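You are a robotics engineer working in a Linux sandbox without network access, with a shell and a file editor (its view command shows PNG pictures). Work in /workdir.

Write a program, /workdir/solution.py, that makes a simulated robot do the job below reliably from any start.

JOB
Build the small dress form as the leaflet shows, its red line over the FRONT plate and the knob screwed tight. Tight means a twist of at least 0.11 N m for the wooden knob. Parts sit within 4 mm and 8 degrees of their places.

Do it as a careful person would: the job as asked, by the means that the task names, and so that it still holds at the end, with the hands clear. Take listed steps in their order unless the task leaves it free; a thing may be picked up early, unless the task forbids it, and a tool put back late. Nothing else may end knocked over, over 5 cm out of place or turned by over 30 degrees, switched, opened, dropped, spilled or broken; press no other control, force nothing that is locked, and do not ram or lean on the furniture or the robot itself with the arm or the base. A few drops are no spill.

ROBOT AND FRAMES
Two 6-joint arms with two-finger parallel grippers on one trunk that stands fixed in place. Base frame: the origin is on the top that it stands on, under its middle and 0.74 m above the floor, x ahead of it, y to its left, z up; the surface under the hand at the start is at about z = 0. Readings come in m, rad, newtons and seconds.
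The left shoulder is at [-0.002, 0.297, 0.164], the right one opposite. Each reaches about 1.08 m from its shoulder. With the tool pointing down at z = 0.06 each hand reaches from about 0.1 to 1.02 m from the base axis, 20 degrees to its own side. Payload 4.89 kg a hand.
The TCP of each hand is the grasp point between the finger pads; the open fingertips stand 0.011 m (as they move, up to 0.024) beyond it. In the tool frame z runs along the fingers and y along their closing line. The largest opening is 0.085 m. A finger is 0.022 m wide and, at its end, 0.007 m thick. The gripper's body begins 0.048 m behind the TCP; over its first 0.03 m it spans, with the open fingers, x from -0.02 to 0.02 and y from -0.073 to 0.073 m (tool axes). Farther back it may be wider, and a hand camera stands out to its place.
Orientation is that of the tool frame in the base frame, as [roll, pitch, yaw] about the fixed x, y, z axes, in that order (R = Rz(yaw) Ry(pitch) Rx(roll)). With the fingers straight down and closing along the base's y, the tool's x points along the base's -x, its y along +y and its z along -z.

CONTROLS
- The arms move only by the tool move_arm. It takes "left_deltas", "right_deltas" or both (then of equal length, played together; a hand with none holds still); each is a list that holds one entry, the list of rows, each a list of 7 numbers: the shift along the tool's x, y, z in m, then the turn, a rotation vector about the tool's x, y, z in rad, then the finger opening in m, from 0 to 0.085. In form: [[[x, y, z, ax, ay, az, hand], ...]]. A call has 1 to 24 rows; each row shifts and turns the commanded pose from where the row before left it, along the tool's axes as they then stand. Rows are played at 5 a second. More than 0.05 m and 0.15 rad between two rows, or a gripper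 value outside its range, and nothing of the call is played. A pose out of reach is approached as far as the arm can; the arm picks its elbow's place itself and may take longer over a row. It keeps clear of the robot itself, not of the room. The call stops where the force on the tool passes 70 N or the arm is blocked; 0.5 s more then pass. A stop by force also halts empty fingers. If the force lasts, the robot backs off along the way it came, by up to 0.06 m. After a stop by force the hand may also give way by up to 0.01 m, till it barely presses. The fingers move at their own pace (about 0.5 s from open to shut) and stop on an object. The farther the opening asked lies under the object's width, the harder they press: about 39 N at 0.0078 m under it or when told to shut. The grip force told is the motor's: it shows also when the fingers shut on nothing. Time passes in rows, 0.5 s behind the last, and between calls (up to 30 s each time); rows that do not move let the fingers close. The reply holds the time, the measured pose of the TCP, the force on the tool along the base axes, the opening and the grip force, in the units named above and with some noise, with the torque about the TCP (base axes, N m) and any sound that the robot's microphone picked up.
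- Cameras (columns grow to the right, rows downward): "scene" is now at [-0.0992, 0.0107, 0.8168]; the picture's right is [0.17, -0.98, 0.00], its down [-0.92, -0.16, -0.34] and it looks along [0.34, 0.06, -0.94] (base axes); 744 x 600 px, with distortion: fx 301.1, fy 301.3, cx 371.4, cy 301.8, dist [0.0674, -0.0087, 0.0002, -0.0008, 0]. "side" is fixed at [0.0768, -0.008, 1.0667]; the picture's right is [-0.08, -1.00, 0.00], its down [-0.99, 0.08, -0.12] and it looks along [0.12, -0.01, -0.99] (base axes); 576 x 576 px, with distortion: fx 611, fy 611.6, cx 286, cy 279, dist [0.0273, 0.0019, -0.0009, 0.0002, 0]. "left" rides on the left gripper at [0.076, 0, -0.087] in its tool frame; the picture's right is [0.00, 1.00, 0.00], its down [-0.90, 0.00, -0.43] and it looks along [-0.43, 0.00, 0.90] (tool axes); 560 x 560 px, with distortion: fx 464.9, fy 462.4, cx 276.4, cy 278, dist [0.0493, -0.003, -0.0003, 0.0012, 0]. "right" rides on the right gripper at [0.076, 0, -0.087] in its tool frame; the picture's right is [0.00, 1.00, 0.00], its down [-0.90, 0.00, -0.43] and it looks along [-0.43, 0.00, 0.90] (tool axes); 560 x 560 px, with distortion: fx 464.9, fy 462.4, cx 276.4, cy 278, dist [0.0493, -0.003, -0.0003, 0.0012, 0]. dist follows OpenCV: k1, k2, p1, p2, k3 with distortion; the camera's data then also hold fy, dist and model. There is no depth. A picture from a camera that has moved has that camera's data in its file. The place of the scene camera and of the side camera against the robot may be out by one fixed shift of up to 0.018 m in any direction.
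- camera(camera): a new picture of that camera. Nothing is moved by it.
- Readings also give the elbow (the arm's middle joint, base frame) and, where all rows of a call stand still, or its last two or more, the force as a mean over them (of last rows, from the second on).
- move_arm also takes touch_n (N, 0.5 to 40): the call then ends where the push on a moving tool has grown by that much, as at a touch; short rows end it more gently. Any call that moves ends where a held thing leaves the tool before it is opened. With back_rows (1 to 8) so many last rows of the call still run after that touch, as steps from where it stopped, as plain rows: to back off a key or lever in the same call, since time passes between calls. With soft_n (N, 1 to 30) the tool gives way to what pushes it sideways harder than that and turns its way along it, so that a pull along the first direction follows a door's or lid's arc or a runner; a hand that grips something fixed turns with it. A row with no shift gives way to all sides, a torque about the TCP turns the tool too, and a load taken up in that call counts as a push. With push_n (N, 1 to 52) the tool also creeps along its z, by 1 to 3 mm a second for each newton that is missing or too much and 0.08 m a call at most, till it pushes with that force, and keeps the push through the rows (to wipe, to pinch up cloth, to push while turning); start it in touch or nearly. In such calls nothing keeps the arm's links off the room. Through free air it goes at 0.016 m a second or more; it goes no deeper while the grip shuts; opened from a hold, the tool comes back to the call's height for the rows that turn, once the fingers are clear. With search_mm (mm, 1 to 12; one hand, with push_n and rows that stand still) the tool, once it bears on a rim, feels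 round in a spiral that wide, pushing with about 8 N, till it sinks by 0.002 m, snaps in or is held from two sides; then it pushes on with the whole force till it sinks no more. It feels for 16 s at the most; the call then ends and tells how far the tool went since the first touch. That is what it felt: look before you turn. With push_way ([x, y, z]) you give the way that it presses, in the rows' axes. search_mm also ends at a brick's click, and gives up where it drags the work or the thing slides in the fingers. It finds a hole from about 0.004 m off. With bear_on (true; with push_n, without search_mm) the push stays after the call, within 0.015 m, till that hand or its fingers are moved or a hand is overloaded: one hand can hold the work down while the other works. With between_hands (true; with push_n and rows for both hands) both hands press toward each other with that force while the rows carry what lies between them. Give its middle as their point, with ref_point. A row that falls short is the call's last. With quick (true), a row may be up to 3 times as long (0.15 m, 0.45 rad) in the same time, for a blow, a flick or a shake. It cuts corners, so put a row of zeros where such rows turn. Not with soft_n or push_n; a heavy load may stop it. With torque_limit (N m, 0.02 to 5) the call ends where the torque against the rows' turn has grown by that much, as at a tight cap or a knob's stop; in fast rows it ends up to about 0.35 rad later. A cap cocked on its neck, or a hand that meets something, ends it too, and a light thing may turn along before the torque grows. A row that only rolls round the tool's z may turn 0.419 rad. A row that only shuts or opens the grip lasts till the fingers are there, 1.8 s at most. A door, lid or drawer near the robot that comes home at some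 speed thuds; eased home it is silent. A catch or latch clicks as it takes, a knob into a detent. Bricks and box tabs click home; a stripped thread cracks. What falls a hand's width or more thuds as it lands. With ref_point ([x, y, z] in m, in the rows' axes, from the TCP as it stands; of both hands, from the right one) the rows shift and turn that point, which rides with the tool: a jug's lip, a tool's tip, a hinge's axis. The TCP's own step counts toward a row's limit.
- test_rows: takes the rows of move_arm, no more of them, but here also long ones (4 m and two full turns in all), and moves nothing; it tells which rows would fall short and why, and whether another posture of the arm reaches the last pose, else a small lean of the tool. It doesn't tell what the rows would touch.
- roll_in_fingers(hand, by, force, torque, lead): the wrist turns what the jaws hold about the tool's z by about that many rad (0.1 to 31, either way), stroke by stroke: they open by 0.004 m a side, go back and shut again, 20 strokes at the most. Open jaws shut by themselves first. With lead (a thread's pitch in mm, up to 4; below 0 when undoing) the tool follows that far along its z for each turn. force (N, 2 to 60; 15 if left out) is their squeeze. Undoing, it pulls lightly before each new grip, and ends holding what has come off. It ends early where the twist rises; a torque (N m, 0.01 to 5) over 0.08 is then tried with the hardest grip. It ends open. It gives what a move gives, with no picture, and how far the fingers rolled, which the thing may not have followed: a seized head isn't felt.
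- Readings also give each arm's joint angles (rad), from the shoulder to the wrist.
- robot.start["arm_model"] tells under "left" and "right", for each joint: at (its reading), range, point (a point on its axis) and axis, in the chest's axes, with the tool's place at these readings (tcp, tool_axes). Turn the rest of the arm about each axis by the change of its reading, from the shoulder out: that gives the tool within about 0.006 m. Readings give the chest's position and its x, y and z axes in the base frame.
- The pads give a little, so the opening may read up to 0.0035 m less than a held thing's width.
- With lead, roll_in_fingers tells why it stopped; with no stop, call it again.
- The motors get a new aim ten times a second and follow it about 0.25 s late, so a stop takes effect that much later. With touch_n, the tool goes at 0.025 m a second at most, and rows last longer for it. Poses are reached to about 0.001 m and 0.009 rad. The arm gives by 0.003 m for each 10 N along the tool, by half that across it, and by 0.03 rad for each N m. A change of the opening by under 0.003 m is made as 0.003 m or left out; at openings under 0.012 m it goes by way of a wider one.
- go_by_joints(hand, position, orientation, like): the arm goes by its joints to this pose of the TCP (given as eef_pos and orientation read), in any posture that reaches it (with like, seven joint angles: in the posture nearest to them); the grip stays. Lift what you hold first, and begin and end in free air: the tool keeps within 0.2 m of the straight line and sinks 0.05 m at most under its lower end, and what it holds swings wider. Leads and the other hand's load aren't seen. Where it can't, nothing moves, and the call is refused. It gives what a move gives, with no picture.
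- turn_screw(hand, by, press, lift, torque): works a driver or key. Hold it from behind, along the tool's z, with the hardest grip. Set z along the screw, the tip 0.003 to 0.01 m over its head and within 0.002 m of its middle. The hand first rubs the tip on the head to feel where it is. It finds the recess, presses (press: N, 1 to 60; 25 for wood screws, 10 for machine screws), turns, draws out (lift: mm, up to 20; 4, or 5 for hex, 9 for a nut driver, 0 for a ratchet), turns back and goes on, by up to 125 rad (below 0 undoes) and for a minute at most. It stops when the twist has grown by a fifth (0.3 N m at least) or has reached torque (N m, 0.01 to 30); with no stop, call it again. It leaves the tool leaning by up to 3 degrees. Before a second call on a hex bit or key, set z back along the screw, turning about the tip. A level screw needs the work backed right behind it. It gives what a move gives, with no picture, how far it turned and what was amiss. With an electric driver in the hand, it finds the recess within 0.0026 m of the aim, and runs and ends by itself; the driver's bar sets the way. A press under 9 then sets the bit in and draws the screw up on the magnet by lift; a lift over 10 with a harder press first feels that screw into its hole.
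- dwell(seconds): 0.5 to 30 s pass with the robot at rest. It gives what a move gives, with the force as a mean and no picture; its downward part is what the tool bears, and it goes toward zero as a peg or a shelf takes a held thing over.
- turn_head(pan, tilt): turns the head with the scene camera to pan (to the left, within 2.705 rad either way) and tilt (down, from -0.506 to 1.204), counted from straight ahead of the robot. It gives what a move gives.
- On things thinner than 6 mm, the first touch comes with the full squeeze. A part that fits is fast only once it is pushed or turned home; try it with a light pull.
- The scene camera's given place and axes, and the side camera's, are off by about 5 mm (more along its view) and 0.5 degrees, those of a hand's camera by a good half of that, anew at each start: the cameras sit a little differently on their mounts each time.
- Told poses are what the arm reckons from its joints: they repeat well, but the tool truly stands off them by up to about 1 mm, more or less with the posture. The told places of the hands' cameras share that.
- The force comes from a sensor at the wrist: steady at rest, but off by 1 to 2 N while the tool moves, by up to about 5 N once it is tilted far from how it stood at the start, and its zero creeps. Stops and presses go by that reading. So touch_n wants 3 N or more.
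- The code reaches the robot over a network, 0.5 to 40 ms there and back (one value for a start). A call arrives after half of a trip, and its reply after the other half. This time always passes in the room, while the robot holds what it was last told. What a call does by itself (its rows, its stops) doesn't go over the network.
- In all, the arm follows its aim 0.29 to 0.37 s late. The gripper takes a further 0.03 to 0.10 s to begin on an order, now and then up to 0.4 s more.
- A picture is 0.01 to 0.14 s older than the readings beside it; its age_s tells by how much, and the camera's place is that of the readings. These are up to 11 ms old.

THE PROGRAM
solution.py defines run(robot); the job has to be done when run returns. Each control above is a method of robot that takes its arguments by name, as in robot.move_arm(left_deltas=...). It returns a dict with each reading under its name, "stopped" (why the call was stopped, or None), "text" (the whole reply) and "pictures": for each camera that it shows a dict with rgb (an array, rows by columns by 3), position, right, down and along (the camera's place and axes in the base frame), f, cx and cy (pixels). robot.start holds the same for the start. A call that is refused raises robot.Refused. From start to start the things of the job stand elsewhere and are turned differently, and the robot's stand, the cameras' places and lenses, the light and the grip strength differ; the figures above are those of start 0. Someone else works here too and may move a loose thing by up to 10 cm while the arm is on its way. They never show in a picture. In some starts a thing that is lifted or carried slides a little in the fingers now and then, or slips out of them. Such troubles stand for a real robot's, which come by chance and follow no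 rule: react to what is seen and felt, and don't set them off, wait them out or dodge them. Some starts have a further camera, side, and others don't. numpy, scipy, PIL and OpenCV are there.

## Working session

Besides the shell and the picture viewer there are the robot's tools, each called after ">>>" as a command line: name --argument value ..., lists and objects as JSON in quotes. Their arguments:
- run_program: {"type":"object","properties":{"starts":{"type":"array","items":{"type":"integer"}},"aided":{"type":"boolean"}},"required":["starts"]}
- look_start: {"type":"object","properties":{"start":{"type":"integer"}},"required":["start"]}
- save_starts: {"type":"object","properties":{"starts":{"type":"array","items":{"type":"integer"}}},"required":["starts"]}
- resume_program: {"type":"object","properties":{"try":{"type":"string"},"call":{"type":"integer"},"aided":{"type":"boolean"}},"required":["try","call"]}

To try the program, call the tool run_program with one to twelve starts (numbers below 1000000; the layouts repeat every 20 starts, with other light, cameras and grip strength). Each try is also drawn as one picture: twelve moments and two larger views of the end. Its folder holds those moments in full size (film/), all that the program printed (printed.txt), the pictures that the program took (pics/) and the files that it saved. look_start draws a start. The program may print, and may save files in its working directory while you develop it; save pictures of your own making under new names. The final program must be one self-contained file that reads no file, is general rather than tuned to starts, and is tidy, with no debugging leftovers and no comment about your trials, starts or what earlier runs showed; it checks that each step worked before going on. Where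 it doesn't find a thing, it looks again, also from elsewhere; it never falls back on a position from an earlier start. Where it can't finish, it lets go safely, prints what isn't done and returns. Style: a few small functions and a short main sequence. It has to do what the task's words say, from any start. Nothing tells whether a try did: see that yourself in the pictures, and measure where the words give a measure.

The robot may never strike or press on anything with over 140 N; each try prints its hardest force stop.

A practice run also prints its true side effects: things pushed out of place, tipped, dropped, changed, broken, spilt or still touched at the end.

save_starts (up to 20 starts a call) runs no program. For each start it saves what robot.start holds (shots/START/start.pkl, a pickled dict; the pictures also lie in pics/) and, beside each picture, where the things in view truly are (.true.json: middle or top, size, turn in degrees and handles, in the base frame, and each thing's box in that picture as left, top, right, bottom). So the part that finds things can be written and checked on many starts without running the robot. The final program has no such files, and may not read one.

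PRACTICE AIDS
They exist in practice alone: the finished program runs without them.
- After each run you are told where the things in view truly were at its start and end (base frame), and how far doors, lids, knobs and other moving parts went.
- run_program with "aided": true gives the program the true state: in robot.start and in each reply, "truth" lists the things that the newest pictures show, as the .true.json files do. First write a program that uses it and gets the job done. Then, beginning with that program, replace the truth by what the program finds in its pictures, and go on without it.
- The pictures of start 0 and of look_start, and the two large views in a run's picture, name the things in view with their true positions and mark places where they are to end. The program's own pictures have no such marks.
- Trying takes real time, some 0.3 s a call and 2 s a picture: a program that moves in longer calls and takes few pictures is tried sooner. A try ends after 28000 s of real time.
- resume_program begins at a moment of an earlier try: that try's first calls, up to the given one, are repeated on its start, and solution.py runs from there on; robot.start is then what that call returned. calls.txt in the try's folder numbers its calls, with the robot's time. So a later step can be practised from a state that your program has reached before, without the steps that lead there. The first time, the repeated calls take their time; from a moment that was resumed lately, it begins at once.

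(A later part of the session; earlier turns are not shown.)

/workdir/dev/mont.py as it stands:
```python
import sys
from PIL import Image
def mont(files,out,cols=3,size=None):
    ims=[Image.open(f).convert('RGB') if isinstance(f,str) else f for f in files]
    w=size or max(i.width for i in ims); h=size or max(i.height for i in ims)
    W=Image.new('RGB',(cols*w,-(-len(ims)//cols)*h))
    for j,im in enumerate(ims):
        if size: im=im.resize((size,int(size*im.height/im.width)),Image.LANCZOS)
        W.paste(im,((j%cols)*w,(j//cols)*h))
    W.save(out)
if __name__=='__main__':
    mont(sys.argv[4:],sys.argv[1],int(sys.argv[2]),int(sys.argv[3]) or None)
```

```bash
cd /workdir/dev; sed -n '/===== knob/,$p' ../runs/039_start255/log.txt | grep -v -E "^travel|^plan" | cut -c1-220 | head -70
```

```text
===== knob 608.300
snap 74 613.200
relocate knob [-1.658 -0.35   0.162 -0.016  0.011  0.273] 0.850 True
take knob right [  -3.3    2.2   33.8 2910.8 -883.   383.2] 0.027
snap 75 647.200
relocate knob [ 0.307 -0.275 -0.103  0.063  0.081 -0.331] 0.857 True
gap 0.027 21.0 [-0.3 -0.3  0.7]
lifted knob 0.027 -0.300
lifted knob 0.027 0.000
snap 76 659.000
in hand knob [ 0.2 -0.5  1.   3.8  4.4 -0.4] 0.847
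snap 77 666.600
in hand knob [ 0.103 -0.507  1.207  0.723  1.28   0.178] 0.870
stopped: stopped in row 9 (right hand): the force on the tool changed by as much as was asked; the commanded pose now lies on the row's line, as far along as the tool got
set down [-0.1  0.5  2.2 -1.   4.7 -1.6]
snap 78 679.000
snap 79 683.500
snap 80 687.100
inspect knob [  229.8   -57.4    -0.7    30.      5.3 -2029.6] 0.942 True
take knob right [   0.     0.    30.3 3126.5  307.9   -0. ] 0.027
snap 81 709.500
relocate knob [-0.036  0.133 -0.013  0.052 -0.16  -0.911] 0.869 True
gap 0.027 20.9 [-0.7 -0.5  0. ]
lifted knob 0.027 0.100
lifted knob 0.027 -0.400
snap 82 721.200
in hand knob [ -0.1   1.    0.3   1.  -14.3  -0.1] 0.895
snap 83 721.200
peep [48  0 42 50 55 55 51 48 18  0 36 54 57 75 58 46  0] [1 1 1 1 1 1 1 1 1 1 1 1 1 1 0 1 1]
snap 84 726.300
in hand knob [  0.7   0.5   0.2 -21.7 103.7   0.5] 0.893
base pole [ 0.1  0.  -0.  -8.2  1.9  6.7] 0.851
snap 85 730.200
in hand knob [  0.7   0.1   1.5 -12.5  48.1   0.6] 0.892
base pole [ 0.3  0.2 -0.8 -7.6  1.2  9.6] 0.860
stopped: stopped in row 9 (right hand): the force on the tool changed by as much as was asked; the commanded pose now lies on the row's line, as far along as the tool got
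try (0, 0) 0.000 True 9.565 [-0.5 -0.7  1. ]
snap 86 737.100
peep [48  0  2 49 52 57 49 49  0 18 12 51 55 61 62 49  0] [1 1 1 1 1 1 1 1 1 1 1 1 1 1 0 0 1]
snap 87 738.800
in hand knob [ -0.4  -0.2   0.3 -12.5  46.3   0.8] 0.888
base pole [ 0.6 -0.3  0.  11.3 18.7 -1.5] 0.498
stopped: stopped in row 4 (right hand): the force on the tool changed by as much as was asked; the commanded pose now lies on the row's line, as far along as the tool got
snap 88 742.400
in hand knob [ -1.2  -0.   -0.8 -17.1  84.3   0.8] 0.874
base pole [  0.3   0.6   0.1 -20.    8.5   1.2] 0.499
stopped: stopped in row 4 (right hand): the force on the tool changed by as much as was asked; the commanded pose now lies on the row's line, as far along as the tool got
stopped: stopped in row 5 (right hand): the force on the tool changed by as much as was asked; the commanded pose now lies on the row's line, as far along as the tool got
try (0, 0) 0.000 True 37.241 [0.1 0.8 1.2]
snap 89 747.500
peep [45  0  0 48 51 62 53 38  0 45  0 50 58 60 50 50  0] [1 1 1 1 1 1 1 1 1 1 1 1 1 1 0 0 1]
snap 90 749.200
in hand knob [-0.4 -0.2  5.8 -4.3 25.6 -0.2] 0.878
base pole [ 0.4 -0.4  0.  12.3 15.2 -0.1] 0.510
stopped: stopped in row 5 (right hand): the force on the tool changed by as much as was asked; the commanded pose now lies on the row's line, as far along as the tool got
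snap 91 753.200
in hand knob [ 0.3  0.2  0.3 -2.3  7.9  0.4] 0.886
base pole [ 0.3 -0.1  0.1  8.6  7.4 -1.6] 0.568
stopped: stopped in row 3 (right hand): the force on the tool changed by as much as was asked; the commanded pose now lies on the row's line, as far along as the tool got
stopped: stopped in row 5 (right hand): the force on the tool changed by as much as was asked; the commanded pose now lies on the row's line, as far along as the tool got
try (1.2, 0) 0.000 True 33.468 [0.3 1.3 1.1]
snap 92 757.900
peep [39  0  0 47 54 62 57 34  0 50  0 51 60 59 51 52  0] [1 1 1 1 1 1 1 1 1 1 1 1 1 1 0 0 1]
snap 93 759.700
in hand knob [-0.3 -0.2  0.7 -2.3  6.1  1. ] 0.852
base pole [ 0.4 -0.6  0.  18.  13.5  0.5] 0.490
stopped: stopped in row 4 (right hand): the force on the tool changed by as much as was asked; the commanded pose now lies on the row's line, as far along as the tool got
snap 94 763.300
in hand knob [ 0.   0.4 -0.9 -2.5  8.8  0.8] 0.877
base pole [ 0.3  0.   0.1  1.1  8.8 -1.7] 0.482
```

```bash
cd /workdir/dev; sed -n '/===== knob/,$p' ../runs/039_start250/log.txt | grep -v -E "^travel|^plan" | cut -c1-220 | head -90
```

```text
===== knob 734.000
snap 88 738.500
relocate knob [ 0.641 -0.275 -0.283  0.408  0.071  3.122] 0.853 True
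take knob left [  -0.    -0.    30.3  307.9 3126.5   -0. ] 0.027
snap 89 746.900
relocate knob [ 0.163 -0.087  0.001  0.008  0.005 -0.07 ] 0.858 True
gap 0.027 41.9 [-0.3 -0.2  1.3]
lifted knob 0.027 0.700
lifted knob 0.027 1.100
snap 90 758.400
in hand knob [ 0.   0.9  0.8 -5.3  1.9 -0.3] 0.879
snap 91 758.400
peep [47  0 17 49 51 55 52 51 25  0  0 47 58 74 58 51 21] [1 1 1 1 1 1 1 1 1 1 1 1 1 1 1 1 1]
snap 92 762.100
in hand knob [-1.424  0.639  0.196 -3.018  3.538 -0.656] 0.860
base pole [-0.1 -0.2  0.   5.9  1.1 -4.8] 0.820
snap 93 766.200
in hand knob [ -0.   -0.2   1.5 -14.7 -56.8  -0.1] 0.867
base pole [-0.6 -0.1 -0.9  6.5  3.  -0.8] 0.863
stopped: stopped in row 10 (left hand): the force on the tool changed by as much as was asked; the commanded pose now lies on the row's line, as far along as the tool got
try (0, 0) 0.000 True 9.800 [-0.6 -0.6  2.2]
snap 94 772.700
peep [48  0  1 49 51 56 53 49 14  0  0 50 62 74 55 53 11] [1 1 1 1 1 1 1 1 1 1 1 1 1 1 1 1 1]
snap 95 774.500
in hand knob [  0.3   0.2  -0.5  -7.1 -33.1  -0.4] 0.881
base pole [-0.035 -0.015 -0.001  0.359 -1.291  0.518] 0.279
MISHAP the pole is not where it was
MISHAP it slipped out of the fingers
snap 96 786.200
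snap 97 791.000
hunt knob [0.241 0.127 0.   ] [(0.66, [285.0, 238.0, 19.0]), (0.69, [153.0, 18.0, 20.0]), (0.63, [221.0, 126.0, 16.0]), (0.57, [206.0, 36.0, 18.0])]
snap 98 815.200
snap 99 817.500
snap 100 819.900
inspect knob [ 151.    28.    44.6 3009.7 -223.3  180.7] 0.531 True
snap 101 838.800
snap 102 843.000
snap 103 846.600
inspect knob [ 275.6  245.4   14.9 1466.   185.9   82.2] 0.452 True
snap 104 866.600
snap 105 869.100
hunt knob [0.26 0.09 0.  ] [(0.67, [229.0, 168.0, 30.0]), (0.51, [169.0, 22.0, 22.0]), (0.62, [252.0, 190.0, 22.0])]
snap 106 877.500
snap 107 881.100
snap 108 888.700
inspect knob [  226.6   167.9    17.   -604.7  -239.3 -2960.3] 0.000 True
snap 109 910.900
snap 110 915.000
snap 111 918.600
inspect knob [ 224.9  192.7   18.8 1369.9 1433.3 1031.6] 0.506 True
snap 112 940.900
snap 113 945.400
hunt knob [0.26 0.27 0.  ] [(0.69, [183.0, 293.0, 22.0]), (0.57, [220.0, 160.0, 19.0])]
snap 114 953.500
snap 115 958.000
snap 116 965.600
inspect knob [  184.7   279.5    16.3 -1564.5    16.4    35.2] 0.000 True
snap 117 988.300
snap 118 992.400
snap 119 999.500
inspect knob [  225.7   168.5    35.9  1046.5 -2356.3   495.5] 0.486 True
snap 120 1021.200
snap 121 1025.900
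hunt knob [0.08 0.09 0.  ] [(0.67, [160.0, 19.0, 22.0]), (0.66, [111.0, 19.0, 16.0]), (0.65, [179.0, 22.0, 21.0])]
snap 122 1039.700
snap 123 1042.100
snap 124 1043.500
inspect knob [  147.     23.2    22.1 -1147.5  -389.4 -2415.3] 0.582 True
snap 125 1066.200
snap 126 1067.900
snap 127 1069.200
inspect knob [  124.5    16.8    16.6   -82.1 -2074.1   -54.7] 0.000 False
snap 128 1096.700
snap 129 1103.000
hunt knob [0.44 0.09 0.  ] []
snap 130 1113.200
snap 131 1117.900
hunt knob [0.08 0.27 0.  ] [(0.61, [181.0, 290.0, 23.0])]
snap 132 1125.200
snap 133 1128.700
snap 134 1131.700
inspect knob [  195.7   289.8    23.5   147.3 -1650.9  -194.9] 0.000 False
snap 135 1155.000
snap 136 1159.700
hunt knob [ 0.26 -0.09  0.  ] []
snap 137 1169.100
snap 138 1177.300
hunt knob [0.44 0.27 0.  ] [(0.78, [411.0, 306.0, 14.0]), (0.63, [361.0, 269.0, 20.0]), (0.57, [342.0, 280.0, 15.0]), (0.54, [354.0, 288.0, 17.0]), (0.61, [374.0, 254.0, 19.0]), (0.57, [383.0, 281.0, 22.0])]
snap 139 1187.800
snap 140 1192.000
```

```bash
cd /workdir/dev; for f in ../runs/0[23]*_start*/log.txt; do sed -n '/===== knob/,/===== first arm/p' $f | grep -E "^try|^rolled" | head -4 | cut -c1-70 | tr '\n' '|' | sed "s#^#$(basename $(dirname $f)) #"; echo; done | grep try | cut -c1-230
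```

```text
024_start100 try (0, 0) 0.000 True 7.345 [ 0.  -0.8 -0.5]|rolled 19.024 None [175.3  25.2 279.5]|rolled 15.708 None [173.6  23.8 275.9]|rolled 2.339 the twist at the wrist rose to the torque asked for [173.|
024_start103 try (0, 0) 0.000 True 7.818 [ 0.3 -0.1  1. ]|rolled 16.581 None [149.1  -8.6 283. ]|rolled 15.708 None [148.6  -7.9 280.5]|rolled 5.358 the twist at the wrist rose to the torque asked for [148.|
024_start104 try (0, 0) 0.000 True 6.667 [-0.5  0.4  0.8]|rolled 20.001 None [145.2 -25.8 279.4]|rolled 16.930 None [144.6 -25.9 276.2]|rolled 0.506 the twist at the wrist rose to the torque asked for [144.|
024_start105 try (0, 0) 0.000 True 8.355 [0.3 0.2 0.9]|rolled 20.001 None [174.1  26.8 282.6]|rolled 16.581 None [173.9  27.2 280.2]|rolled 0.663 the twist at the wrist rose to the torque asked for [172.|
024_start107 try (0, 0) 0.000 True 6.963 [0.  0.2 1.5]|rolled 19.199 None [171.2  15.6 284.6]|rolled 15.708 None [172.7  15.8 284.9]|rolled 2.321 the twist at the wrist rose to the torque asked for [172.|
024_start109 try (0, 0) 0.000 True 7.549 [ 1.1 -0.2  1.3]|rolled 19.024 None [159.7 -22.5 281.2]|rolled 15.708 None [160.5 -22.5 276.5]|rolled 2.217 the twist at the wrist rose to the torque asked for [160.|
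024_start110 try (0, 0) 0.000 True 6.827 [-0.4 -0.4  1.3]|rolled 17.802 None [170.7   6.  282.2]|rolled 15.708 None [170.1   5.7 278.7]|rolled 4.119 the twist at the wrist rose to the torque asked for [169.|
024_start112 try (0, 0) 0.000 True 7.685 [0.3 0.1 0.4]|rolled 17.628 None [162.4 -36.2 283.8]|rolled 15.708 None [162.3 -37.6 280.4]|rolled 4.067 the twist at the wrist rose to the torque asked for [162.|
024_start114 try (0, 0) 0.000 True 7.574 [0.2 0.6 0.6]|rolled 19.199 None [161.2 -26.7 283. ]|rolled 15.708 None [161.8 -25.5 279. ]|rolled 2.321 the twist at the wrist rose to the torque asked for [161.|
024_start116 try (0, 0) 0.000 True 6.998 [-0.1 -0.7  1.1]|rolled 17.453 None [138.2   8.5 281.6]|rolled 15.708 None [138.7   8.2 277.2]|rolled 4.503 the twist at the wrist rose to the torque asked for [139.|
025_start121 try (0, 0) 0.000 True 7.018 [0.2 0.4 0.6]|rolled 18.151 None [146.8  20.2 279.5]|rolled 15.882 None [145.1  21.7 275.8]|rolled 3.578 the twist at the wrist rose to the torque asked for [144.|
025_start122 try (0, 0) 0.000 True 7.184 [0.1 0.1 1.4]|rolled 19.722 None [145.   -9.9 282.3]|rolled 15.708 None [144.2  -8.6 279.4]|rolled 2.286 the twist at the wrist rose to the torque asked for [143.|
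025_start128 try (0, 0) 0.000 True 7.092 [-0.3 -0.6  1.2]|rolled 16.406 None [147.1 -24.6 280.5]|rolled 15.708 None [147.4 -25.9 277.2]|rolled 5.376 the twist at the wrist rose to the torque asked for [147.|
025_start131 try (0, 0) 0.000 True 7.105 [0.2 0.3 1.4]|rolled 19.722 None [137.9  27.8 280.5]|rolled 15.708 None [138.   28.  276.3]|rolled 2.286 the twist at the wrist rose to the torque asked for [138.|
025_start133 try (0, 0) 0.000 True 9.367 [0.  0.7 0.4]|rolled 15.359 None [151.   -9.5 279.8]|rolled 15.708 None [150.5  -7.3 276. ]|rolled 6.772 the twist at the wrist rose to the torque asked for [150.|
025_start135 try (0, 0) 0.000 True 7.172 [ 0.6 -0.3  0.6]|rolled 19.548 None [148.6  25.4 281.2]|rolled 15.708 None [148.7  26.9 278. ]|rolled 2.234 the twist at the wrist rose to the torque asked for [148.|
025_start137 try (0, 0) 0.000 True 7.836 [-1.1 -0.7  0.6]|rolled 18.326 None [171.   -7.  281.2]|rolled 15.708 None [170.4  -7.1 278.6]|rolled 3.613 the twist at the wrist rose to the torque asked for [169.|
025_start138 try (0, 0) 0.000 True 7.981 [ 0.6 -0.9  0.9]|rolled 20.001 None [147.1  -1.1 272.7]|rolled 16.755 None [146.4  -1.9 271.9]|rolled 0.698 the twist at the wrist rose to the torque asked for [146.|
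025_start139 try (0, 0) 0.000 True 6.652 [-0.2  0.1  0.3]|rolled 20.001 None [183.4  10.2 283.9]|rolled 16.406 None [182.8  11.6 281. ]|rolled 3.386 the twist at the wrist rose to the torque asked for [182.|
025_start140 try (0, 0) 0.000 True 6.861 [ 0.  -0.1  1.5]|rolled 19.722 None [170.3  24.1 281.5]|rolled 15.708 None [170.2  23.1 278.2]|rolled 2.304 the twist at the wrist rose to the torque asked for [170.|
025_start143 try (0, 0) 0.000 True 7.585 [0.2 0.1 1.7]|rolled 17.628 None [148.9 -11.2 282.2]|rolled 15.708 None [148.  -12.8 278.7]|rolled 4.049 the twist at the wrist rose to the torque asked for [148.|
028_start160 try (0, 0) 0.000 True 6.297 [-0.1  0.5  0.9]|rolled 16.581 None [175.5  32.2 287.2]|rolled 15.708 None [176.   32.4 284.1]|rolled 5.393 the twist at the wrist rose to the torque asked for [175.|
028_start164 try (0, 0) 0.000 True 6.781 [0.1 0.6 1.4]|rolled 20.001 None [141.4 -26.6 280.8]|rolled 16.406 None [142.2 -26.2 277.7]|rolled 1.449 the twist at the wrist rose to the torque asked for [141.|
028_start165 try (0, 0) 0.000 True 7.283 [0.  0.9 1.3]|rolled 16.755 None [174.   19.6 282.1]|rolled 15.708 None [174.2  19.1 279.4]|rolled 4.957 the twist at the wrist rose to the torque asked for [174.|
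028_start167 try (0, 0) 0.000 True 7.290 [-0.6 -0.5 -1.1]|rolled 16.057 the grip shut on nothing [172.8  10.  302.7]|rolled 18.326 None [168.3  17.4 279.2]|rolled 3.665 the twist at the wrist rose to the torque asked for [168.|
028_start169 try (0, 0) 0.000 True 7.579 [-0.5 -0.5  1.7]|rolled 20.001 None [155.2 -20.1 277.8]|rolled 16.581 None [154.3 -23.1 274.4]|rolled 0.681 the twist at the wrist rose to the torque asked for [153.|
028_start170 try (0, 0) 0.000 True 7.321 [ 0.1 -1.1  0.8]|rolled 17.628 None [166.3   3.5 280.7]|rolled 15.708 None [168.2   2.6 277.7]|rolled 4.084 the twist at the wrist rose to the torque asked for [167.|
028_start172 try (0, 0) 0.000 True 7.968 [0.  0.2 2.6]|rolled 16.057 None [162.4 -37.3 280. ]|rolled 15.708 None [162.8 -38.4 277. ]|rolled 5.445 the twist at the wrist rose to the torque asked for [162.|
028_start174 try (0, 0) 0.000 True 7.068 [0.4 1.  2.3]|rolled 15.708 None [162.8 -27.6 284. ]|rolled 15.533 None [162.8 -25.9 281.1]|rolled 5.341 the twist at the wrist rose to the torque asked for [162.|
028_start176 try (0, 0) 0.000 True 6.847 [0.  0.5 1.2]|rolled 19.722 None [142.2   7.4 282.2]|rolled 15.708 None [142.3   7.  278.4]|rolled 2.321 the twist at the wrist rose to the torque asked for [142.|
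028_start180 try (0, 0) 0.000 True 6.592 [-0.1  0.2  1.1]|rolled 19.548 None [169.1  25.  281.7]|rolled 15.708 None [170.2  26.4 278.2]|rolled 2.356 the twist at the wrist rose to the torque asked for [170.|
028_start183 try (0, 0) 0.000 True 7.364 [1.  0.1 2. ]|rolled 20.001 None [148.3 -13.9 282. ]|rolled 16.581 None [149.1 -13.2 279.5]|rolled 0.681 the twist at the wrist rose to the torque asked for [148.|
030_start201 try (0, 0) 0.000 True 6.969 [0.8 0.9 0.7]|rolled 19.199 None [145.8  18.9 279.4]|rolled 15.708 None [145.7  18.6 277. ]|rolled 2.339 the twist at the wrist rose to the torque asked for [145.|
030_start208 try (0, 0) 0.000 True 6.940 [ 1.1 -0.6  1.2]|rolled 16.057 None [145.2 -26.6 279.3]|rolled 15.708 None [145.9 -27.9 276.3]|rolled 5.463 the twist at the wrist rose to the torque asked for [144.|
030_start211 try (0, 0) 0.000 True 6.983 [-0.1  0.   0.1]|rolled 18.151 None [140.7  25.7 281.2]|rolled 15.708 None [140.9  25.3 277.8]|rolled 3.595 the twist at the wrist rose to the torque asked for [140.|
030_start213 try (0, 0) 0.000 True 7.743 [ 0.2 -0.6  1.3]|rolled 17.104 None [150.   -9.8 283.7]|rolled 15.708 None [150.6  -8.2 280.7]|rolled 4.922 the twist at the wrist rose to the torque asked for [149.|
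030_start215 try (0, 0) 0.000 True 8.985 [-0.9  0.3  1.1]|rolled 20.001 None [145.4  31.5 282.6]|rolled 16.755 None [145.3  32.2 281.1]|rolled 0.681 the twist at the wrist rose to the torque asked for [145.|
030_start217 try (0, 0) 0.000 True 6.865 [-2.1 -0.7  0.7]|rolled 20.001 None [170.9  -9.8 282.5]|rolled 16.581 None [170.   -7.9 279.9]|rolled 0.681 the twist at the wrist rose to the torque asked for [169.|
030_start218 try (0, 0) 0.000 True 7.523 [ 0.  -0.3  0.6]|rolled 18.850 None [148.2  -1.6 281.5]|rolled 15.708 None [148.2  -1.9 278.6]|rolled 2.251 the twist at the wrist rose to the torque asked for [148.|
030_start219 try (0, 0) 0.000 True 8.000 [ 0.3 -0.2  0.7]|rolled 20.001 None [185.   12.9 281.3]|rolled 16.406 None [183.9  14.5 279. ]|rolled 1.536 the twist at the wrist rose to the torque asked for [184.|
030_start225 try (0, 0) 0.000 True 6.778 [ 0.1 -0.2  0.7]|rolled 16.755 None [175.   22.5 282.8]|rolled 15.708 None [175.3  22.2 278.9]|rolled 4.939 the twist at the wrist rose to the torque asked for [174.|
030_start229 try (0, 0) 0.000 True 7.055 [-1.3  0.1  0.4]|rolled 20.001 None [158.3 -24.9 279.5]|rolled 16.406 None [157.8 -24.8 277.1]|rolled 1.536 the twist at the wrist rose to the torque asked for [157.|
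032_start230 try (0, 0) 0.000 True 7.001 [-0.2  0.3  1.2]|rolled 20.001 None [168.5   4.1 280.8]|rolled 16.057 None [168.6   5.2 277.1]|rolled 1.449 the twist at the wrist rose to the torque asked for [167.|
032_start231 try (0, 0) 0.000 True 7.261 [ 1.2  0.3 -0.8]|rolled 19.024 None [138.2  26.5 282.5]|rolled 15.708 None [138.8  24.  281.8]|rolled 2.251 the twist at the wrist rose to the torque asked for [138.|
032_start232 try (0, 0) 0.000 True 7.608 [ 0.2  1.  -1. ]|rolled 16.232 None [157.4 -34.7 280.1]|rolled 15.708 None [155.5 -32.9 277.3]|rolled 4.852 the twist at the wrist rose to the torque asked for [155.|
032_start233 try (0, 0) 0.000 True 7.545 [-1.1 -0.4  0.7]|rolled 20.001 None [153.   -4.2 279.3]|rolled 16.232 None [151.1  -3.3 275.7]|rolled 1.536 the twist at the wrist rose to the torque asked for [150.|
032_start234 try (0, 0) 0.000 True 8.256 [0.5 0.5 0.7]|rolled 18.850 None [157.8 -22.3 281.9]|rolled 15.708 None [156.7 -23.5 280. ]|rolled 2.251 the twist at the wrist rose to the torque asked for [156.|
032_start235 try (0, 0) 0.000 True 7.200 [-1.   1.1  1. ]|rolled 16.406 None [147.2  27.6 281. ]|rolled 15.708 None [147.2  26.3 278. ]|rolled 5.376 the twist at the wrist rose to the torque asked for [147.|
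032_start238 try (0, 0) 0.000 True 7.043 [-0.7  0.3  1. ]|rolled 19.373 None [144.7   1.6 281.3]|rolled 15.708 None [145.8   0.8 278.7]|rolled 2.321 the twist at the wrist rose to the torque asked for [145.|
032_start239 try (0, 0) 0.000 True 6.636 [ 0.7 -1.5  0.4]|rolled 19.024 None [180.4  12.1 279.7]|rolled 15.882 None [180.4  11.7 276. ]|rolled 2.234 the twist at the wrist rose to the torque asked for [180.|
032_start242 try (0, 0) 0.000 True 7.040 [0.1 0.2 1. ]|rolled 20.001 None [137.4  -5.  281.5]|rolled 16.581 None [136.2  -6.3 278.5]|rolled 0.698 the twist at the wrist rose to the torque asked for [135.|
032_start248 try (0, 0) 0.000 True 7.227 [-0.1  0.2  0.3]|rolled 19.373 None [143.1 -25.3 279.2]|rolled 15.708 None [144.3 -26.1 276.2]|rolled 2.356 the twist at the wrist rose to the torque asked for [144.|
036_start224 try (0, 0) 0.000 True 7.190 [ 0.5 -0.2  1. ]|rolled 18.850 None [144.3 -28.8 282.1]|rolled 15.708 None [144.3 -27.1 279.2]|rolled 2.234 the twist at the wrist rose to the torque asked for [144.|
037_start237 try (0, 0) 0.000 True 7.066 [1.6 0.3 0.5]|rolled 18.326 None [167.9 -10.5 282.7]|rolled 15.708 None [169.6 -11.7 280.2]|rolled 3.595 the twist at the wrist rose to the torque asked for [169.|
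039_start250 try (0, 0) 0.000 True 9.800 [-0.6 -0.6  2.2]|try (0, 0) 0.000 False 3.252 [ 0.2 -1.1  1.8]|rolled 5.411 the grip shut on nothing [166.   -5.1 277.3]|
039_start251 try (0, 0) 0.000 True 7.387 [-0.2 -0.5  0.6]|rolled 18.151 None [141.8  28.6 283. ]|rolled 15.708 None [140.6  26.4 281.6]|rolled 3.648 the twist at the wrist rose to the torque asked for [139.|
039_start252 try (0, 0) 0.000 True 8.291 [0.3 0.1 0.9]|rolled 17.628 None [161.2 -36.4 284.1]|rolled 15.708 None [160.5 -37.4 282.5]|rolled 4.102 the twist at the wrist rose to the torque asked for [160.|
039_start253 try (0, 0) 0.000 True 6.845 [-0.1  0.4  1.8]|rolled 17.279 None [157.2  -5.  280.7]|rolled 15.708 None [159.2  -3.7 276.7]|rolled 4.573 the twist at the wrist rose to the torque asked for [158.|
039_start254 try (0, 0) 0.000 True 6.983 [-0.7  0.8  0.4]|rolled 19.373 None [157.5 -28.8 282.4]|rolled 15.708 None [156.6 -28.9 280. ]|rolled 2.321 the twist at the wrist rose to the torque asked for [156.|
039_start255 try (0, 0) 0.000 True 9.565 [-0.5 -0.7  1. ]|try (0, 0) 0.000 True 37.241 [0.1 0.8 1.2]|try (1.2, 0) 0.000 True 33.468 [0.3 1.3 1.1]|try (-1.2, 0) 0.000 True 37.502 [-0.8  0.7  1.5]|
039_start256 try (0, 0) 0.000 True 7.204 [-0.9  0.   0.8]|rolled 17.977 None [142.9   5.9 280.5]|rolled 15.708 None [142.7   5.3 277.4]|rolled 3.630 the twist at the wrist rose to the torque asked for [142.|
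039_start257 try (0, 0) 0.000 True 7.445 [-0.1  0.9  0.2]|rolled 16.755 None [172.  -12.7 280.4]|rolled 15.708 None [170.5 -12.9 277.8]|rolled 4.939 the twist at the wrist rose to the torque asked for [171.|
039_start258 try (0, 0) 0.000 True 7.410 [0.5 0.5 1.9]|rolled 17.802 None [147.2   0.1 281.8]|rolled 15.708 None [148.2   1.1 278.8]|rolled 3.962 the twist at the wrist rose to the torque asked for [148.|
039_start259 try (0, 0) 0.000 True 7.323 [-0.3  0.   0.3]|rolled 20.001 None [181.1  15.  282. ]|rolled 15.882 None [180.2  15.1 278.4]|rolled 1.885 the twist at the wrist rose to the torque asked for [180.|
039_start260 try (0, 0) 0.000 True 7.126 [-0.1 -0.1  0.8]|rolled 19.722 None [174.5  27.1 279.5]|rolled 15.708 None [174.7  26.1 276.1]|rolled 2.321 the twist at the wrist rose to the torque asked for [174.|
039_start261 try (0, 0) 0.000 True 7.805 [-0.2 -0.2  0.1]|rolled 18.326 None [143.1  15.2 281.4]|rolled 15.708 None [143.   15.3 276.9]|rolled 3.595 the twist at the wrist rose to the torque asked for [143.|
```

```bash
cd /workdir/dev; sed -n '/===== knob/,$p' ../runs/039_start258/log.txt | grep -v -E "^travel|^plan" | cut -c1-200 | head -100; echo; echo 257; grep -n -B14 -A10 MISHAP ../runs/039_start257/log.txt | cut -c1-250
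```

```text
===== knob 693.600
snap 83 698.000
relocate knob [ 0.561 -1.131  0.117 -0.001  0.005 -0.927] 0.850 True
take knob left [    0.     -0.     30.3 -2428.5  1993.      0. ] 0.027
snap 84 708.300
relocate knob [-0.388 -0.27  -0.078  0.149  0.012 -0.342] 0.881 True
gap 0.027 26.0 [ 0.5 -0.2  1.7]
lifted knob 0.027 -0.200
lifted knob 0.027 -0.400
snap 85 719.800
in hand knob [ 0.  -0.  -0.2  7.1 -0.2  0.3] 0.889
snap 86 719.800
peep [47 49 20  0 21 50 53 57 52 48  2  0  4 45 57 83 58] [1 1 1 1 1 1 1 1 1 1 1 1 1 1 1 1 1]
snap 87 725.400
in hand knob [-0.463  0.906  0.361  3.082  0.721 -0.332] 0.889
base pole [-0.  -0.  -0.1 -5.8 -8.7 -0.5] 0.843
snap 88 729.200
in hand knob [ 0.106  0.211 -0.376 -1.136 -1.164 -0.062] 0.881
base pole [ 0.1  0.  -0.1 -5.6 -9.3 -4.3] 0.871
stopped: stopped in row 12 (left hand): the force on the tool changed by as much as was asked; the commanded pose now lies on the row's line, as far along as the tool got
try (0, 0) 0.000 True 7.410 [0.5 0.5 1.9]
rolled 17.802 None [147.2   0.1 281.8]
rolled 15.708 None [148.2   1.1 278.8]
rolled 3.962 the twist at the wrist rose to the torque asked for [148.8   0.3 278.7]
snap 89 903.900
snap 90 907.000
relocate knob [ 0.  -1.9  0.2  8.4  3.7 -0.5] 0.900 True
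seated knob [ 0.  -1.9  0.2  8.4  3.7 -0.5] 0 0
===== first arm 907.000
snap 91 910.900
relocate first arm [  0.   -1.3  -0.1   1.7   0.6 -12.7] 0.790 True
take first arm left [   5.6    1.5   -3.4 -410.1 3114.7    0. ] 0.021
snap 92 920.000
relocate first arm [-0.3  0.5 -0.  -0.4  0.1  5.4] 0.822 True
gap 0.020 25.0 [ 0.2 -0.7  1.7]
lifted first arm 0.020 1.000
lifted first arm 0.020 1.800
snap 93 932.700
in hand first arm [  0.5  -0.7  -0.3 -10.7 -17.   -0.3] 0.861
snap 94 932.700
peep [141 139 186 201 178 278 167 159 125 155 261 149 159 305 192 122  84] [0 1 0 0 0 0 1 1 1 1 1 0 0 1 1 1 1]
snap 95 938.000
in hand first arm [ 0.5  0.3 -1.1 -3.7 11.5  4.3] 0.844
base bust [-0.9  0.4 -0.3 -9.3 -6.7 -0.2] 0.834
snap 96 944.200
in hand first arm [-0.21   0.007 -0.063 -1.331  3.902  3.531] 0.778
base bust [ -0.9   0.2  -0.5 -12.6  -5.6   1.5] 0.838
try (0, 0) 0.000 False 2.627 [0.5 0.3 0.9]
stopped: stopped in row 9 (left hand): the force on the tool changed by as much as was asked; the commanded pose now lies on the row's line, as far along as the tool got
seat -1.428 [-0.1  0.1  0.9]
snap 97 963.800
snap 98 966.800
relocate first arm [ -2.9   0.7   0.9   3.8 -55.3 -11.9] 0.903 True
seated first arm [ -2.9   0.7   0.9   3.8 -55.3 -11.9] 0 0
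===== second arm 966.800
snap 99 969.900
relocate second arm [  0.1  -1.4  -0.1   1.8   0.  -16.9] 0.807 True
take second arm left [   5.6   -1.5   -3.4  410.1 3114.7   -0. ] 0.021
snap 100 978.600
relocate second arm [-0.435  0.331 -0.038 -0.222  0.017  1.862] 0.865 True
gap 0.020 24.9 [ 0.8 -0.2  0.9]
lifted second arm 0.020 0.800
lifted second arm 0.020 0.900
snap 101 991.400
in hand second arm [ 0.8 -0.1 -0.9  8.  -7.8 19.8] 0.815
snap 102 991.400
peep [153 151 143 118 157 183 262 175 181 173 125  46 148 178 272 158 183] [0 0 1 1 1 1 0 0 0 1 1 1 1 1 1 0 0]
MISHAP it slipped out of the fingers
snap 103 1005.000
snap 104 1012.900
hunt second arm [ 0.145 -0.17   0.   ] [(0.57, [251.0, -132.0, 21.0]), (0.84, [158.0, -127.0, 15.0]), (0.53, [233.0, -174.0, 11.0]), (0.48, [51.0, -216.0, 9.0]), (0.51, [50.0, -251.0, 10.0]), (0.58, [
snap 105 1031.000
snap 106 1035.300
snap 107 1047.600
inspect second arm [  135.3   -71.5    19.9 -1277.2  -844.9  -353. ] 0.830 True
take second arm right [    7.4   -27.8   -42.3 -1614.4  1238.8  1238.8] 0.018
snap 108 1096.200
relocate second arm [ 0.877  0.862 -0.979 -0.675  0.611 -0.02 ] 0.848 True
gap 0.020 25.4 [-2.3  2.2  0. ]
lifted second arm 0.020 0.300
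lifted second arm 0.020 0.600
snap 109 1107.800
in hand second arm [ -0.8   2.4   1.5 -44.  -10.2 -11.5] 0.814
MISHAP there is no free way for the arm
MISHAP there is no free way for the arm
snap 110 1141.100
in hand second arm [  0.    0.4   0.2 -21.1  -6.9  27.5] 0.894
stopped: stopped in row 12 (right hand): the force on the tool changed by as much as was asked; the commanded pose now lies on the row's line, as far along as the tool got
set down [ 0.2  0.8 -0.6 -1.3  4.8 -2.6]
snap 111 1160.200
snap 112 1164.000
follow foot [-1.256  1.228  0.     0.     0.     3.111] 0.856
seek foot [  147.9    -2.     -0.1     0.      0.  -1252.9] [0.857]
snap 113 1188.000
snap 114 1192.500
snap 115 1212.700
inspect second arm [  362.4  -344.1    12.  -1503.    203.5   179.6] 0.903 True
take second arm right [    7.4   -27.8   -42.3 -1176.8 -1533.6  -903. ] 0.018
snap 116 1250.700
relocate second arm [ 0.085 -0.062 -0.101  0.19   1.48  -0.144] 0.894 True

257
160-relocate hip [ 0.3 -0.8 -0.  -0.4 -0.6  4.4] 0.834 True
161-plan hip 1 0
162-plan hip 10 28
163-take hip left [    3.      1.4    27.7    -0.  -2879.8    -0. ] 0.054
164-travel left [ 1.338  0.501  1.587  1.832  1.624 -0.201] [0.033 0.015] 3
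165-snap 43 359.400
166-relocate hip [ 0.   0.3  0.1 -0.1 -0.   4. ] 0.862 True
167-gap 0.054 24.5 [-0.6 -0.5  0.5]
168-lifted hip 0.054 0.800
169-lifted hip 0.054 1.100
170-snap 44 371.200
171-in hand hip [-0.561  0.468  0.252  0.654 -1.806 -1.64 ] 0.917
172-travel left [ 0.681  0.134  2.192  2.215  1.813 -1.161] [0.029 0.03 ] 4
173-stopped: stopped in row 7 (left hand): the force on the tool passed its limit at 70 N (the readings are from after the stop); the commanded pose is now the measured one
174:MISHAP the arm did not get where it was sent
175-travel left [ 0.242 -0.02   2.336  2.138  1.372  0.806] [0.02  0.036] 2
176-snap 45 384.300
177-in hand hip [ 0.122 -1.607 -0.025 -1.64   1.473  1.096] 0.881
178-stopped: stopped in row 11 (left hand): the force on the tool changed by as much as was asked; the commanded pose now lies on the row's line, as far along as the tool got
179-set down [ 0.352  0.633  0.297 -3.264 -0.095 -1.43 ]
180-travel left [ 0.677 -0.261  1.852  1.499  1.136  1.355] [0.013 0.036] 2
181-snap 46 399.200
182-travel left [1.31  0.032 1.618 1.631 1.612 2.008] [0.036 0.036] 2
183-snap 47 401.600
184-follow foot [  0.9   0.4   0.   -0.    0.  -14.5] 0.821
--
434-travel left [ 1.24  -0.44   2.168  1.913  1.795  0.87 ] [0.025 0.036] 2
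435-snap 107 1067.200
436-travel left [ 0.733 -0.687  2.283  1.827  1.394 -0.642] [0.036 0.036] 2
437-snap 108 1071.000
438-relocate second arm [ -3.2  -1.8   1.1  -4.2 -48.8 -12.6] 0.872 True
439-seated second arm [ -3.2  -1.8   1.1  -4.2 -48.8 -12.6] 0 0
440-===== first arm 1071.000
441-travel left [ 0.838  0.108  1.62   1.531  1.357 -2.325] [0.036 0.036] 2
442-snap 109 1076.200
443-travel left [1.316 0.067 1.708 1.747 1.859 1.669] [0.036 0.036] 4
444-snap 110 1085.300
445-relocate first arm [  1.6  -1.6   0.6  -8.7  -8.9 -18.6] 0.814 True
446-seated first arm [  1.6  -1.6   0.6  -8.7  -8.9 -18.6] 0 0
447-travel left [ 1.4  -0.4   0.9   0.5   1.57  0.  ] [0.036 0.036] 4
448:END {'MISHAP': 1, 'hunt': 0, 'DROP': 0}
```

```bash
cd /workdir/dev; sed -n '/^snap 107 /,$p' ../runs/039_start258/log.txt | cut -c1-200 | head -90; cat rv.py
```

```text
snap 107 1047.600
inspect second arm [  135.3   -71.5    19.9 -1277.2  -844.9  -353. ] 0.830 True
plan second arm 1 0
plan second arm 1 0
plan second arm 10 10
take second arm right [    7.4   -27.8   -42.3 -1614.4  1238.8  1238.8] 0.018
travel left [ 1.4  -0.4   0.9   0.5   1.57  0.  ] [0.019 0.036] 4
travel right [ 1.399 -0.124  2.593  2.55   2.142 -0.472] [0.036 0.024] 7
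snap 108 1096.200
relocate second arm [ 0.877  0.862 -0.979 -0.675  0.611 -0.02 ] 0.848 True
gap 0.020 25.4 [-2.3  2.2  0. ]
lifted second arm 0.020 0.300
lifted second arm 0.020 0.600
snap 109 1107.800
in hand second arm [ -0.8   2.4   1.5 -44.  -10.2 -11.5] 0.814
travel right [ 1.059  0.957  0.831  1.742  1.782 -1.433] [0.023 0.036] None
MISHAP there is no free way for the arm
travel right [ 1.074  0.883  1.038  2.125  1.641 -2.893] [0.023 0.036] None
MISHAP there is no free way for the arm
travel right [-0.109  0.095  2.187  1.769  1.85  -1.684] [0.023 0.019] 17
snap 110 1141.100
in hand second arm [  0.    0.4   0.2 -21.1  -6.9  27.5] 0.894
stopped: stopped in row 12 (right hand): the force on the tool changed by as much as was asked; the commanded pose now lies on the row's line, as far along as the tool got
set down [ 0.2  0.8 -0.6 -1.3  4.8 -2.6]
travel right [ 1.131  0.146  1.388  1.104  1.684 -0.241] [0.021 0.036] 4
snap 111 1160.200
travel right [ 0.667 -0.327  1.923  1.587  1.526 -1.777] [0.036 0.036] 2
snap 112 1164.000
follow foot [-1.256  1.228  0.     0.     0.     3.111] 0.856
seek foot [  147.9    -2.     -0.1     0.      0.  -1252.9] [0.857]
travel right [-0.094 -0.268  2.588  2.399  1.85   1.291] [0.036 0.021] 5
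snap 113 1188.000
travel right [-0.063  0.407  1.909  1.48   1.885 -0.272] [0.021 0.026] 2
snap 114 1192.500
travel right [ 1.5  -0.08  0.32  0.24  1.57  0.  ] [0.026 0.036] 3
travel left [1.082 1.063 0.622 1.707 1.611 1.081] [0.036 0.022] 4
snap 115 1212.700
inspect second arm [  362.4  -344.1    12.  -1503.    203.5   179.6] 0.903 True
plan second arm 1 0
plan second arm 1 0
plan second arm 10 18
take second arm right [    7.4   -27.8   -42.3 -1176.8 -1533.6  -903. ] 0.018
travel left [ 1.4  -0.4   0.9   0.5   1.57  0.  ] [0.022 0.036] 3
travel right [-0.097  0.132  2.143  1.788  1.819  1.475] [0.036 0.021] 9
snap 116 1250.700
relocate second arm [ 0.085 -0.062 -0.101  0.19   1.48  -0.144] 0.894 True
gap 0.018 25.5 [1.8 0.  1.6]
lifted second arm 0.018 0.600
lifted second arm 0.018 0.100
snap 117 1262.400
in hand second arm [  0.1   0.6  -0.  -11.   -2.8 -24.5] 0.741
travel right [ 1.102  0.845  1.083  2.021  1.334 -1.271] [0.017 0.032] 5
MISHAP it slipped out of the fingers
travel right [ 0.73   0.706  0.963  1.712  1.557 -0.317] [0.036 0.03 ] 2
snap 118 1276.900
travel right [0.718 0.908 0.589 1.537 1.376 1.769] [0.031 0.033] 2
snap 119 1281.400
hunt second arm [0.577 0.253 0.   ] [(0.76, [616.0, 212.0, 10.0]), (0.6, [612.0, 222.0, 31.0]), (0.59, [591.0, 181.0, 57.0]), (0.43, [684.0, 167.0, 11.0]), (0.44, [608.0, 179.0, 40.0]), (0.45, [686.0,
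travel right [0.708 0.957 0.824 1.789 1.616 1.406] [0.033 0.025] 2
snap 120 1298.900
travel right [ 0.69   0.914  0.916  1.876  1.57  -0.009] [0.026 0.024] 3
snap 121 1303.300
travel right [ 0.761  1.033  0.679  1.664  1.764 -1.328] [0.025 0.019] 3
snap 122 1307.000
inspect second arm [ 578.7  164.5   11.7 1489.7 -426.6 -617.5] 0.755 True
plan second arm 1 0
plan second arm 1 0
plan second arm 10 18
take second arm right [    2.3    23.5   -13.8  1176.8 -1533.6   903. ] 0.029
travel right [ 0.519  0.751  1.3    2.12   1.156 -0.312] [0.018 0.01 ] 4
snap 123 1331.500
relocate second arm [-0.103  0.05  -0.483  0.293  0.238  0.021] 0.709 True
gap 0.028 25.8 [0.4 1.7 0.5]
lifted second arm 0.028 -0.400
lifted second arm 0.028 -0.200
snap 124 1343.100
in hand second arm [   1.    -0.5   -0.8   14.2   29.2 -169.7] 0.686
travel right [1.074 1.054 0.619 1.408 1.728 2.046] [0.017 0.033] 6
snap 125 1360.000
in hand second arm [ -0.5   0.8  -1.   -2.6   0.8 -24.8] 0.604
stopped: stopped in row 12 (right hand): the force on the tool changed by as much as was asked; the commanded pose now lies on the row's line, as far along as the tool got
set down [-0.3  0.3  1.  -2.1 -4.3 -4. ]
stopped: stopped in row 6 (right hand): the arm was blocked (upper arm on something outside); the commanded pose is now the measured one
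travel right [0.994 0.768 1.173 1.935 1.616 1.693] [0.026 0.026] 2
snap 126 1374.100
travel right [1.018 1.016 0.674 1.42  1.676 2.778] [0.027 0.036] 2
snap 127 1377.000
travel right [ 0.972  0.726  1.262  2.033  1.567 -0.075] [0.036 0.019] 2
snap 128 1383.400
inspect second arm [  338.7   328.7    11.9   861.4 -1806.7 -2071.4] 0.908 True
# rv.py RUN out cols size n[:name,name][@zoomname] ... : overlays of believed poses on saved views
import sys,glob,pickle
from m import *
from mont import *
def rundir(run):
    r,_,s=str(run).partition('.'); return glob.glob(f'../runs/{int(r):03d}_start{s or "*"}')[0]
def load(run,n):
    d=pickle.load(open(rundir(run)+'/v%03d.pkl'%int(n),'rb'))
    pic=d['picture']; pic['rgb']=cv2.imdecode(pic['png'],1)
    things={**d['poses'],**{k:d['tool']@v for k,v in d['held'].items()}}
    scr={k:placed(T,SHAPES[kind(k)].faces) for k,T in things.items()}; scr['mast']=MAST_FACES; scr['fingers']=placed(d['tool'],finger_faces(d['gap']))
    d['things']=things; d['view']=View(pic,d['pose'],scr); return d
def draw(v,things,size=560,centre=None,span=None,gamma=.75,step=3.0):
    if centre is None: c=np.array([280,280.]); w=560
    else: c=v.project(centre); w=v.picture['f']*span/((centre-v.pose[:3,3])@v.pose[:3,2])
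    k=size/w; M=np.array([[k,0,size/2-k*c[0]],[0,k,size/2-k*c[1]]])
    im=cv2.warpAffine(v.picture['rgb'],M,(size,size),flags=cv2.INTER_CUBIC); im=(255*(im/255.)**gamma).astype(np.uint8)
    for name,T in things.items():
        p,_=outline(v,name,T,max(step*2/k,1))
        for u in v.project(placed(T,p))@M[:,:2].T+M[:,2]: cv2.circle(im,tuple(map(int,np.round(u))),1,(0,255,255),-1) if size>700 else cv2.circle(im,tuple(map(int,np.round(u))),0,(0,255,255),-1)
    return Image.fromarray(im)
if __name__=='__main__':
    run,cols,size=sys.argv[1],int(sys.argv[2]),int(sys.argv[3]); ims=[]
    for a in sys.argv[4:]:
        a,_,z=a.partition('@'); n,_,names=a.partition(':'); d=load(run,n); th=d['things']
        sel=th if names=='*' else {k:T for k,T in th.items() if any(k.startswith(x) for x in names.split(',') if x)}
        c=s=None
        if z:
            z=z.split(','); k=[k for k in th if k.startswith(z[0])][0]; c=placed(th[k],np.array(list(map(float,z[2:5])) if len(z)>2 else [0,0,0.])*MM); s=float(z[1])*MM
        ims.append(draw(d['view'],sel,size,c,s))
    mont(ims,'../pics/a.png',cols)
```

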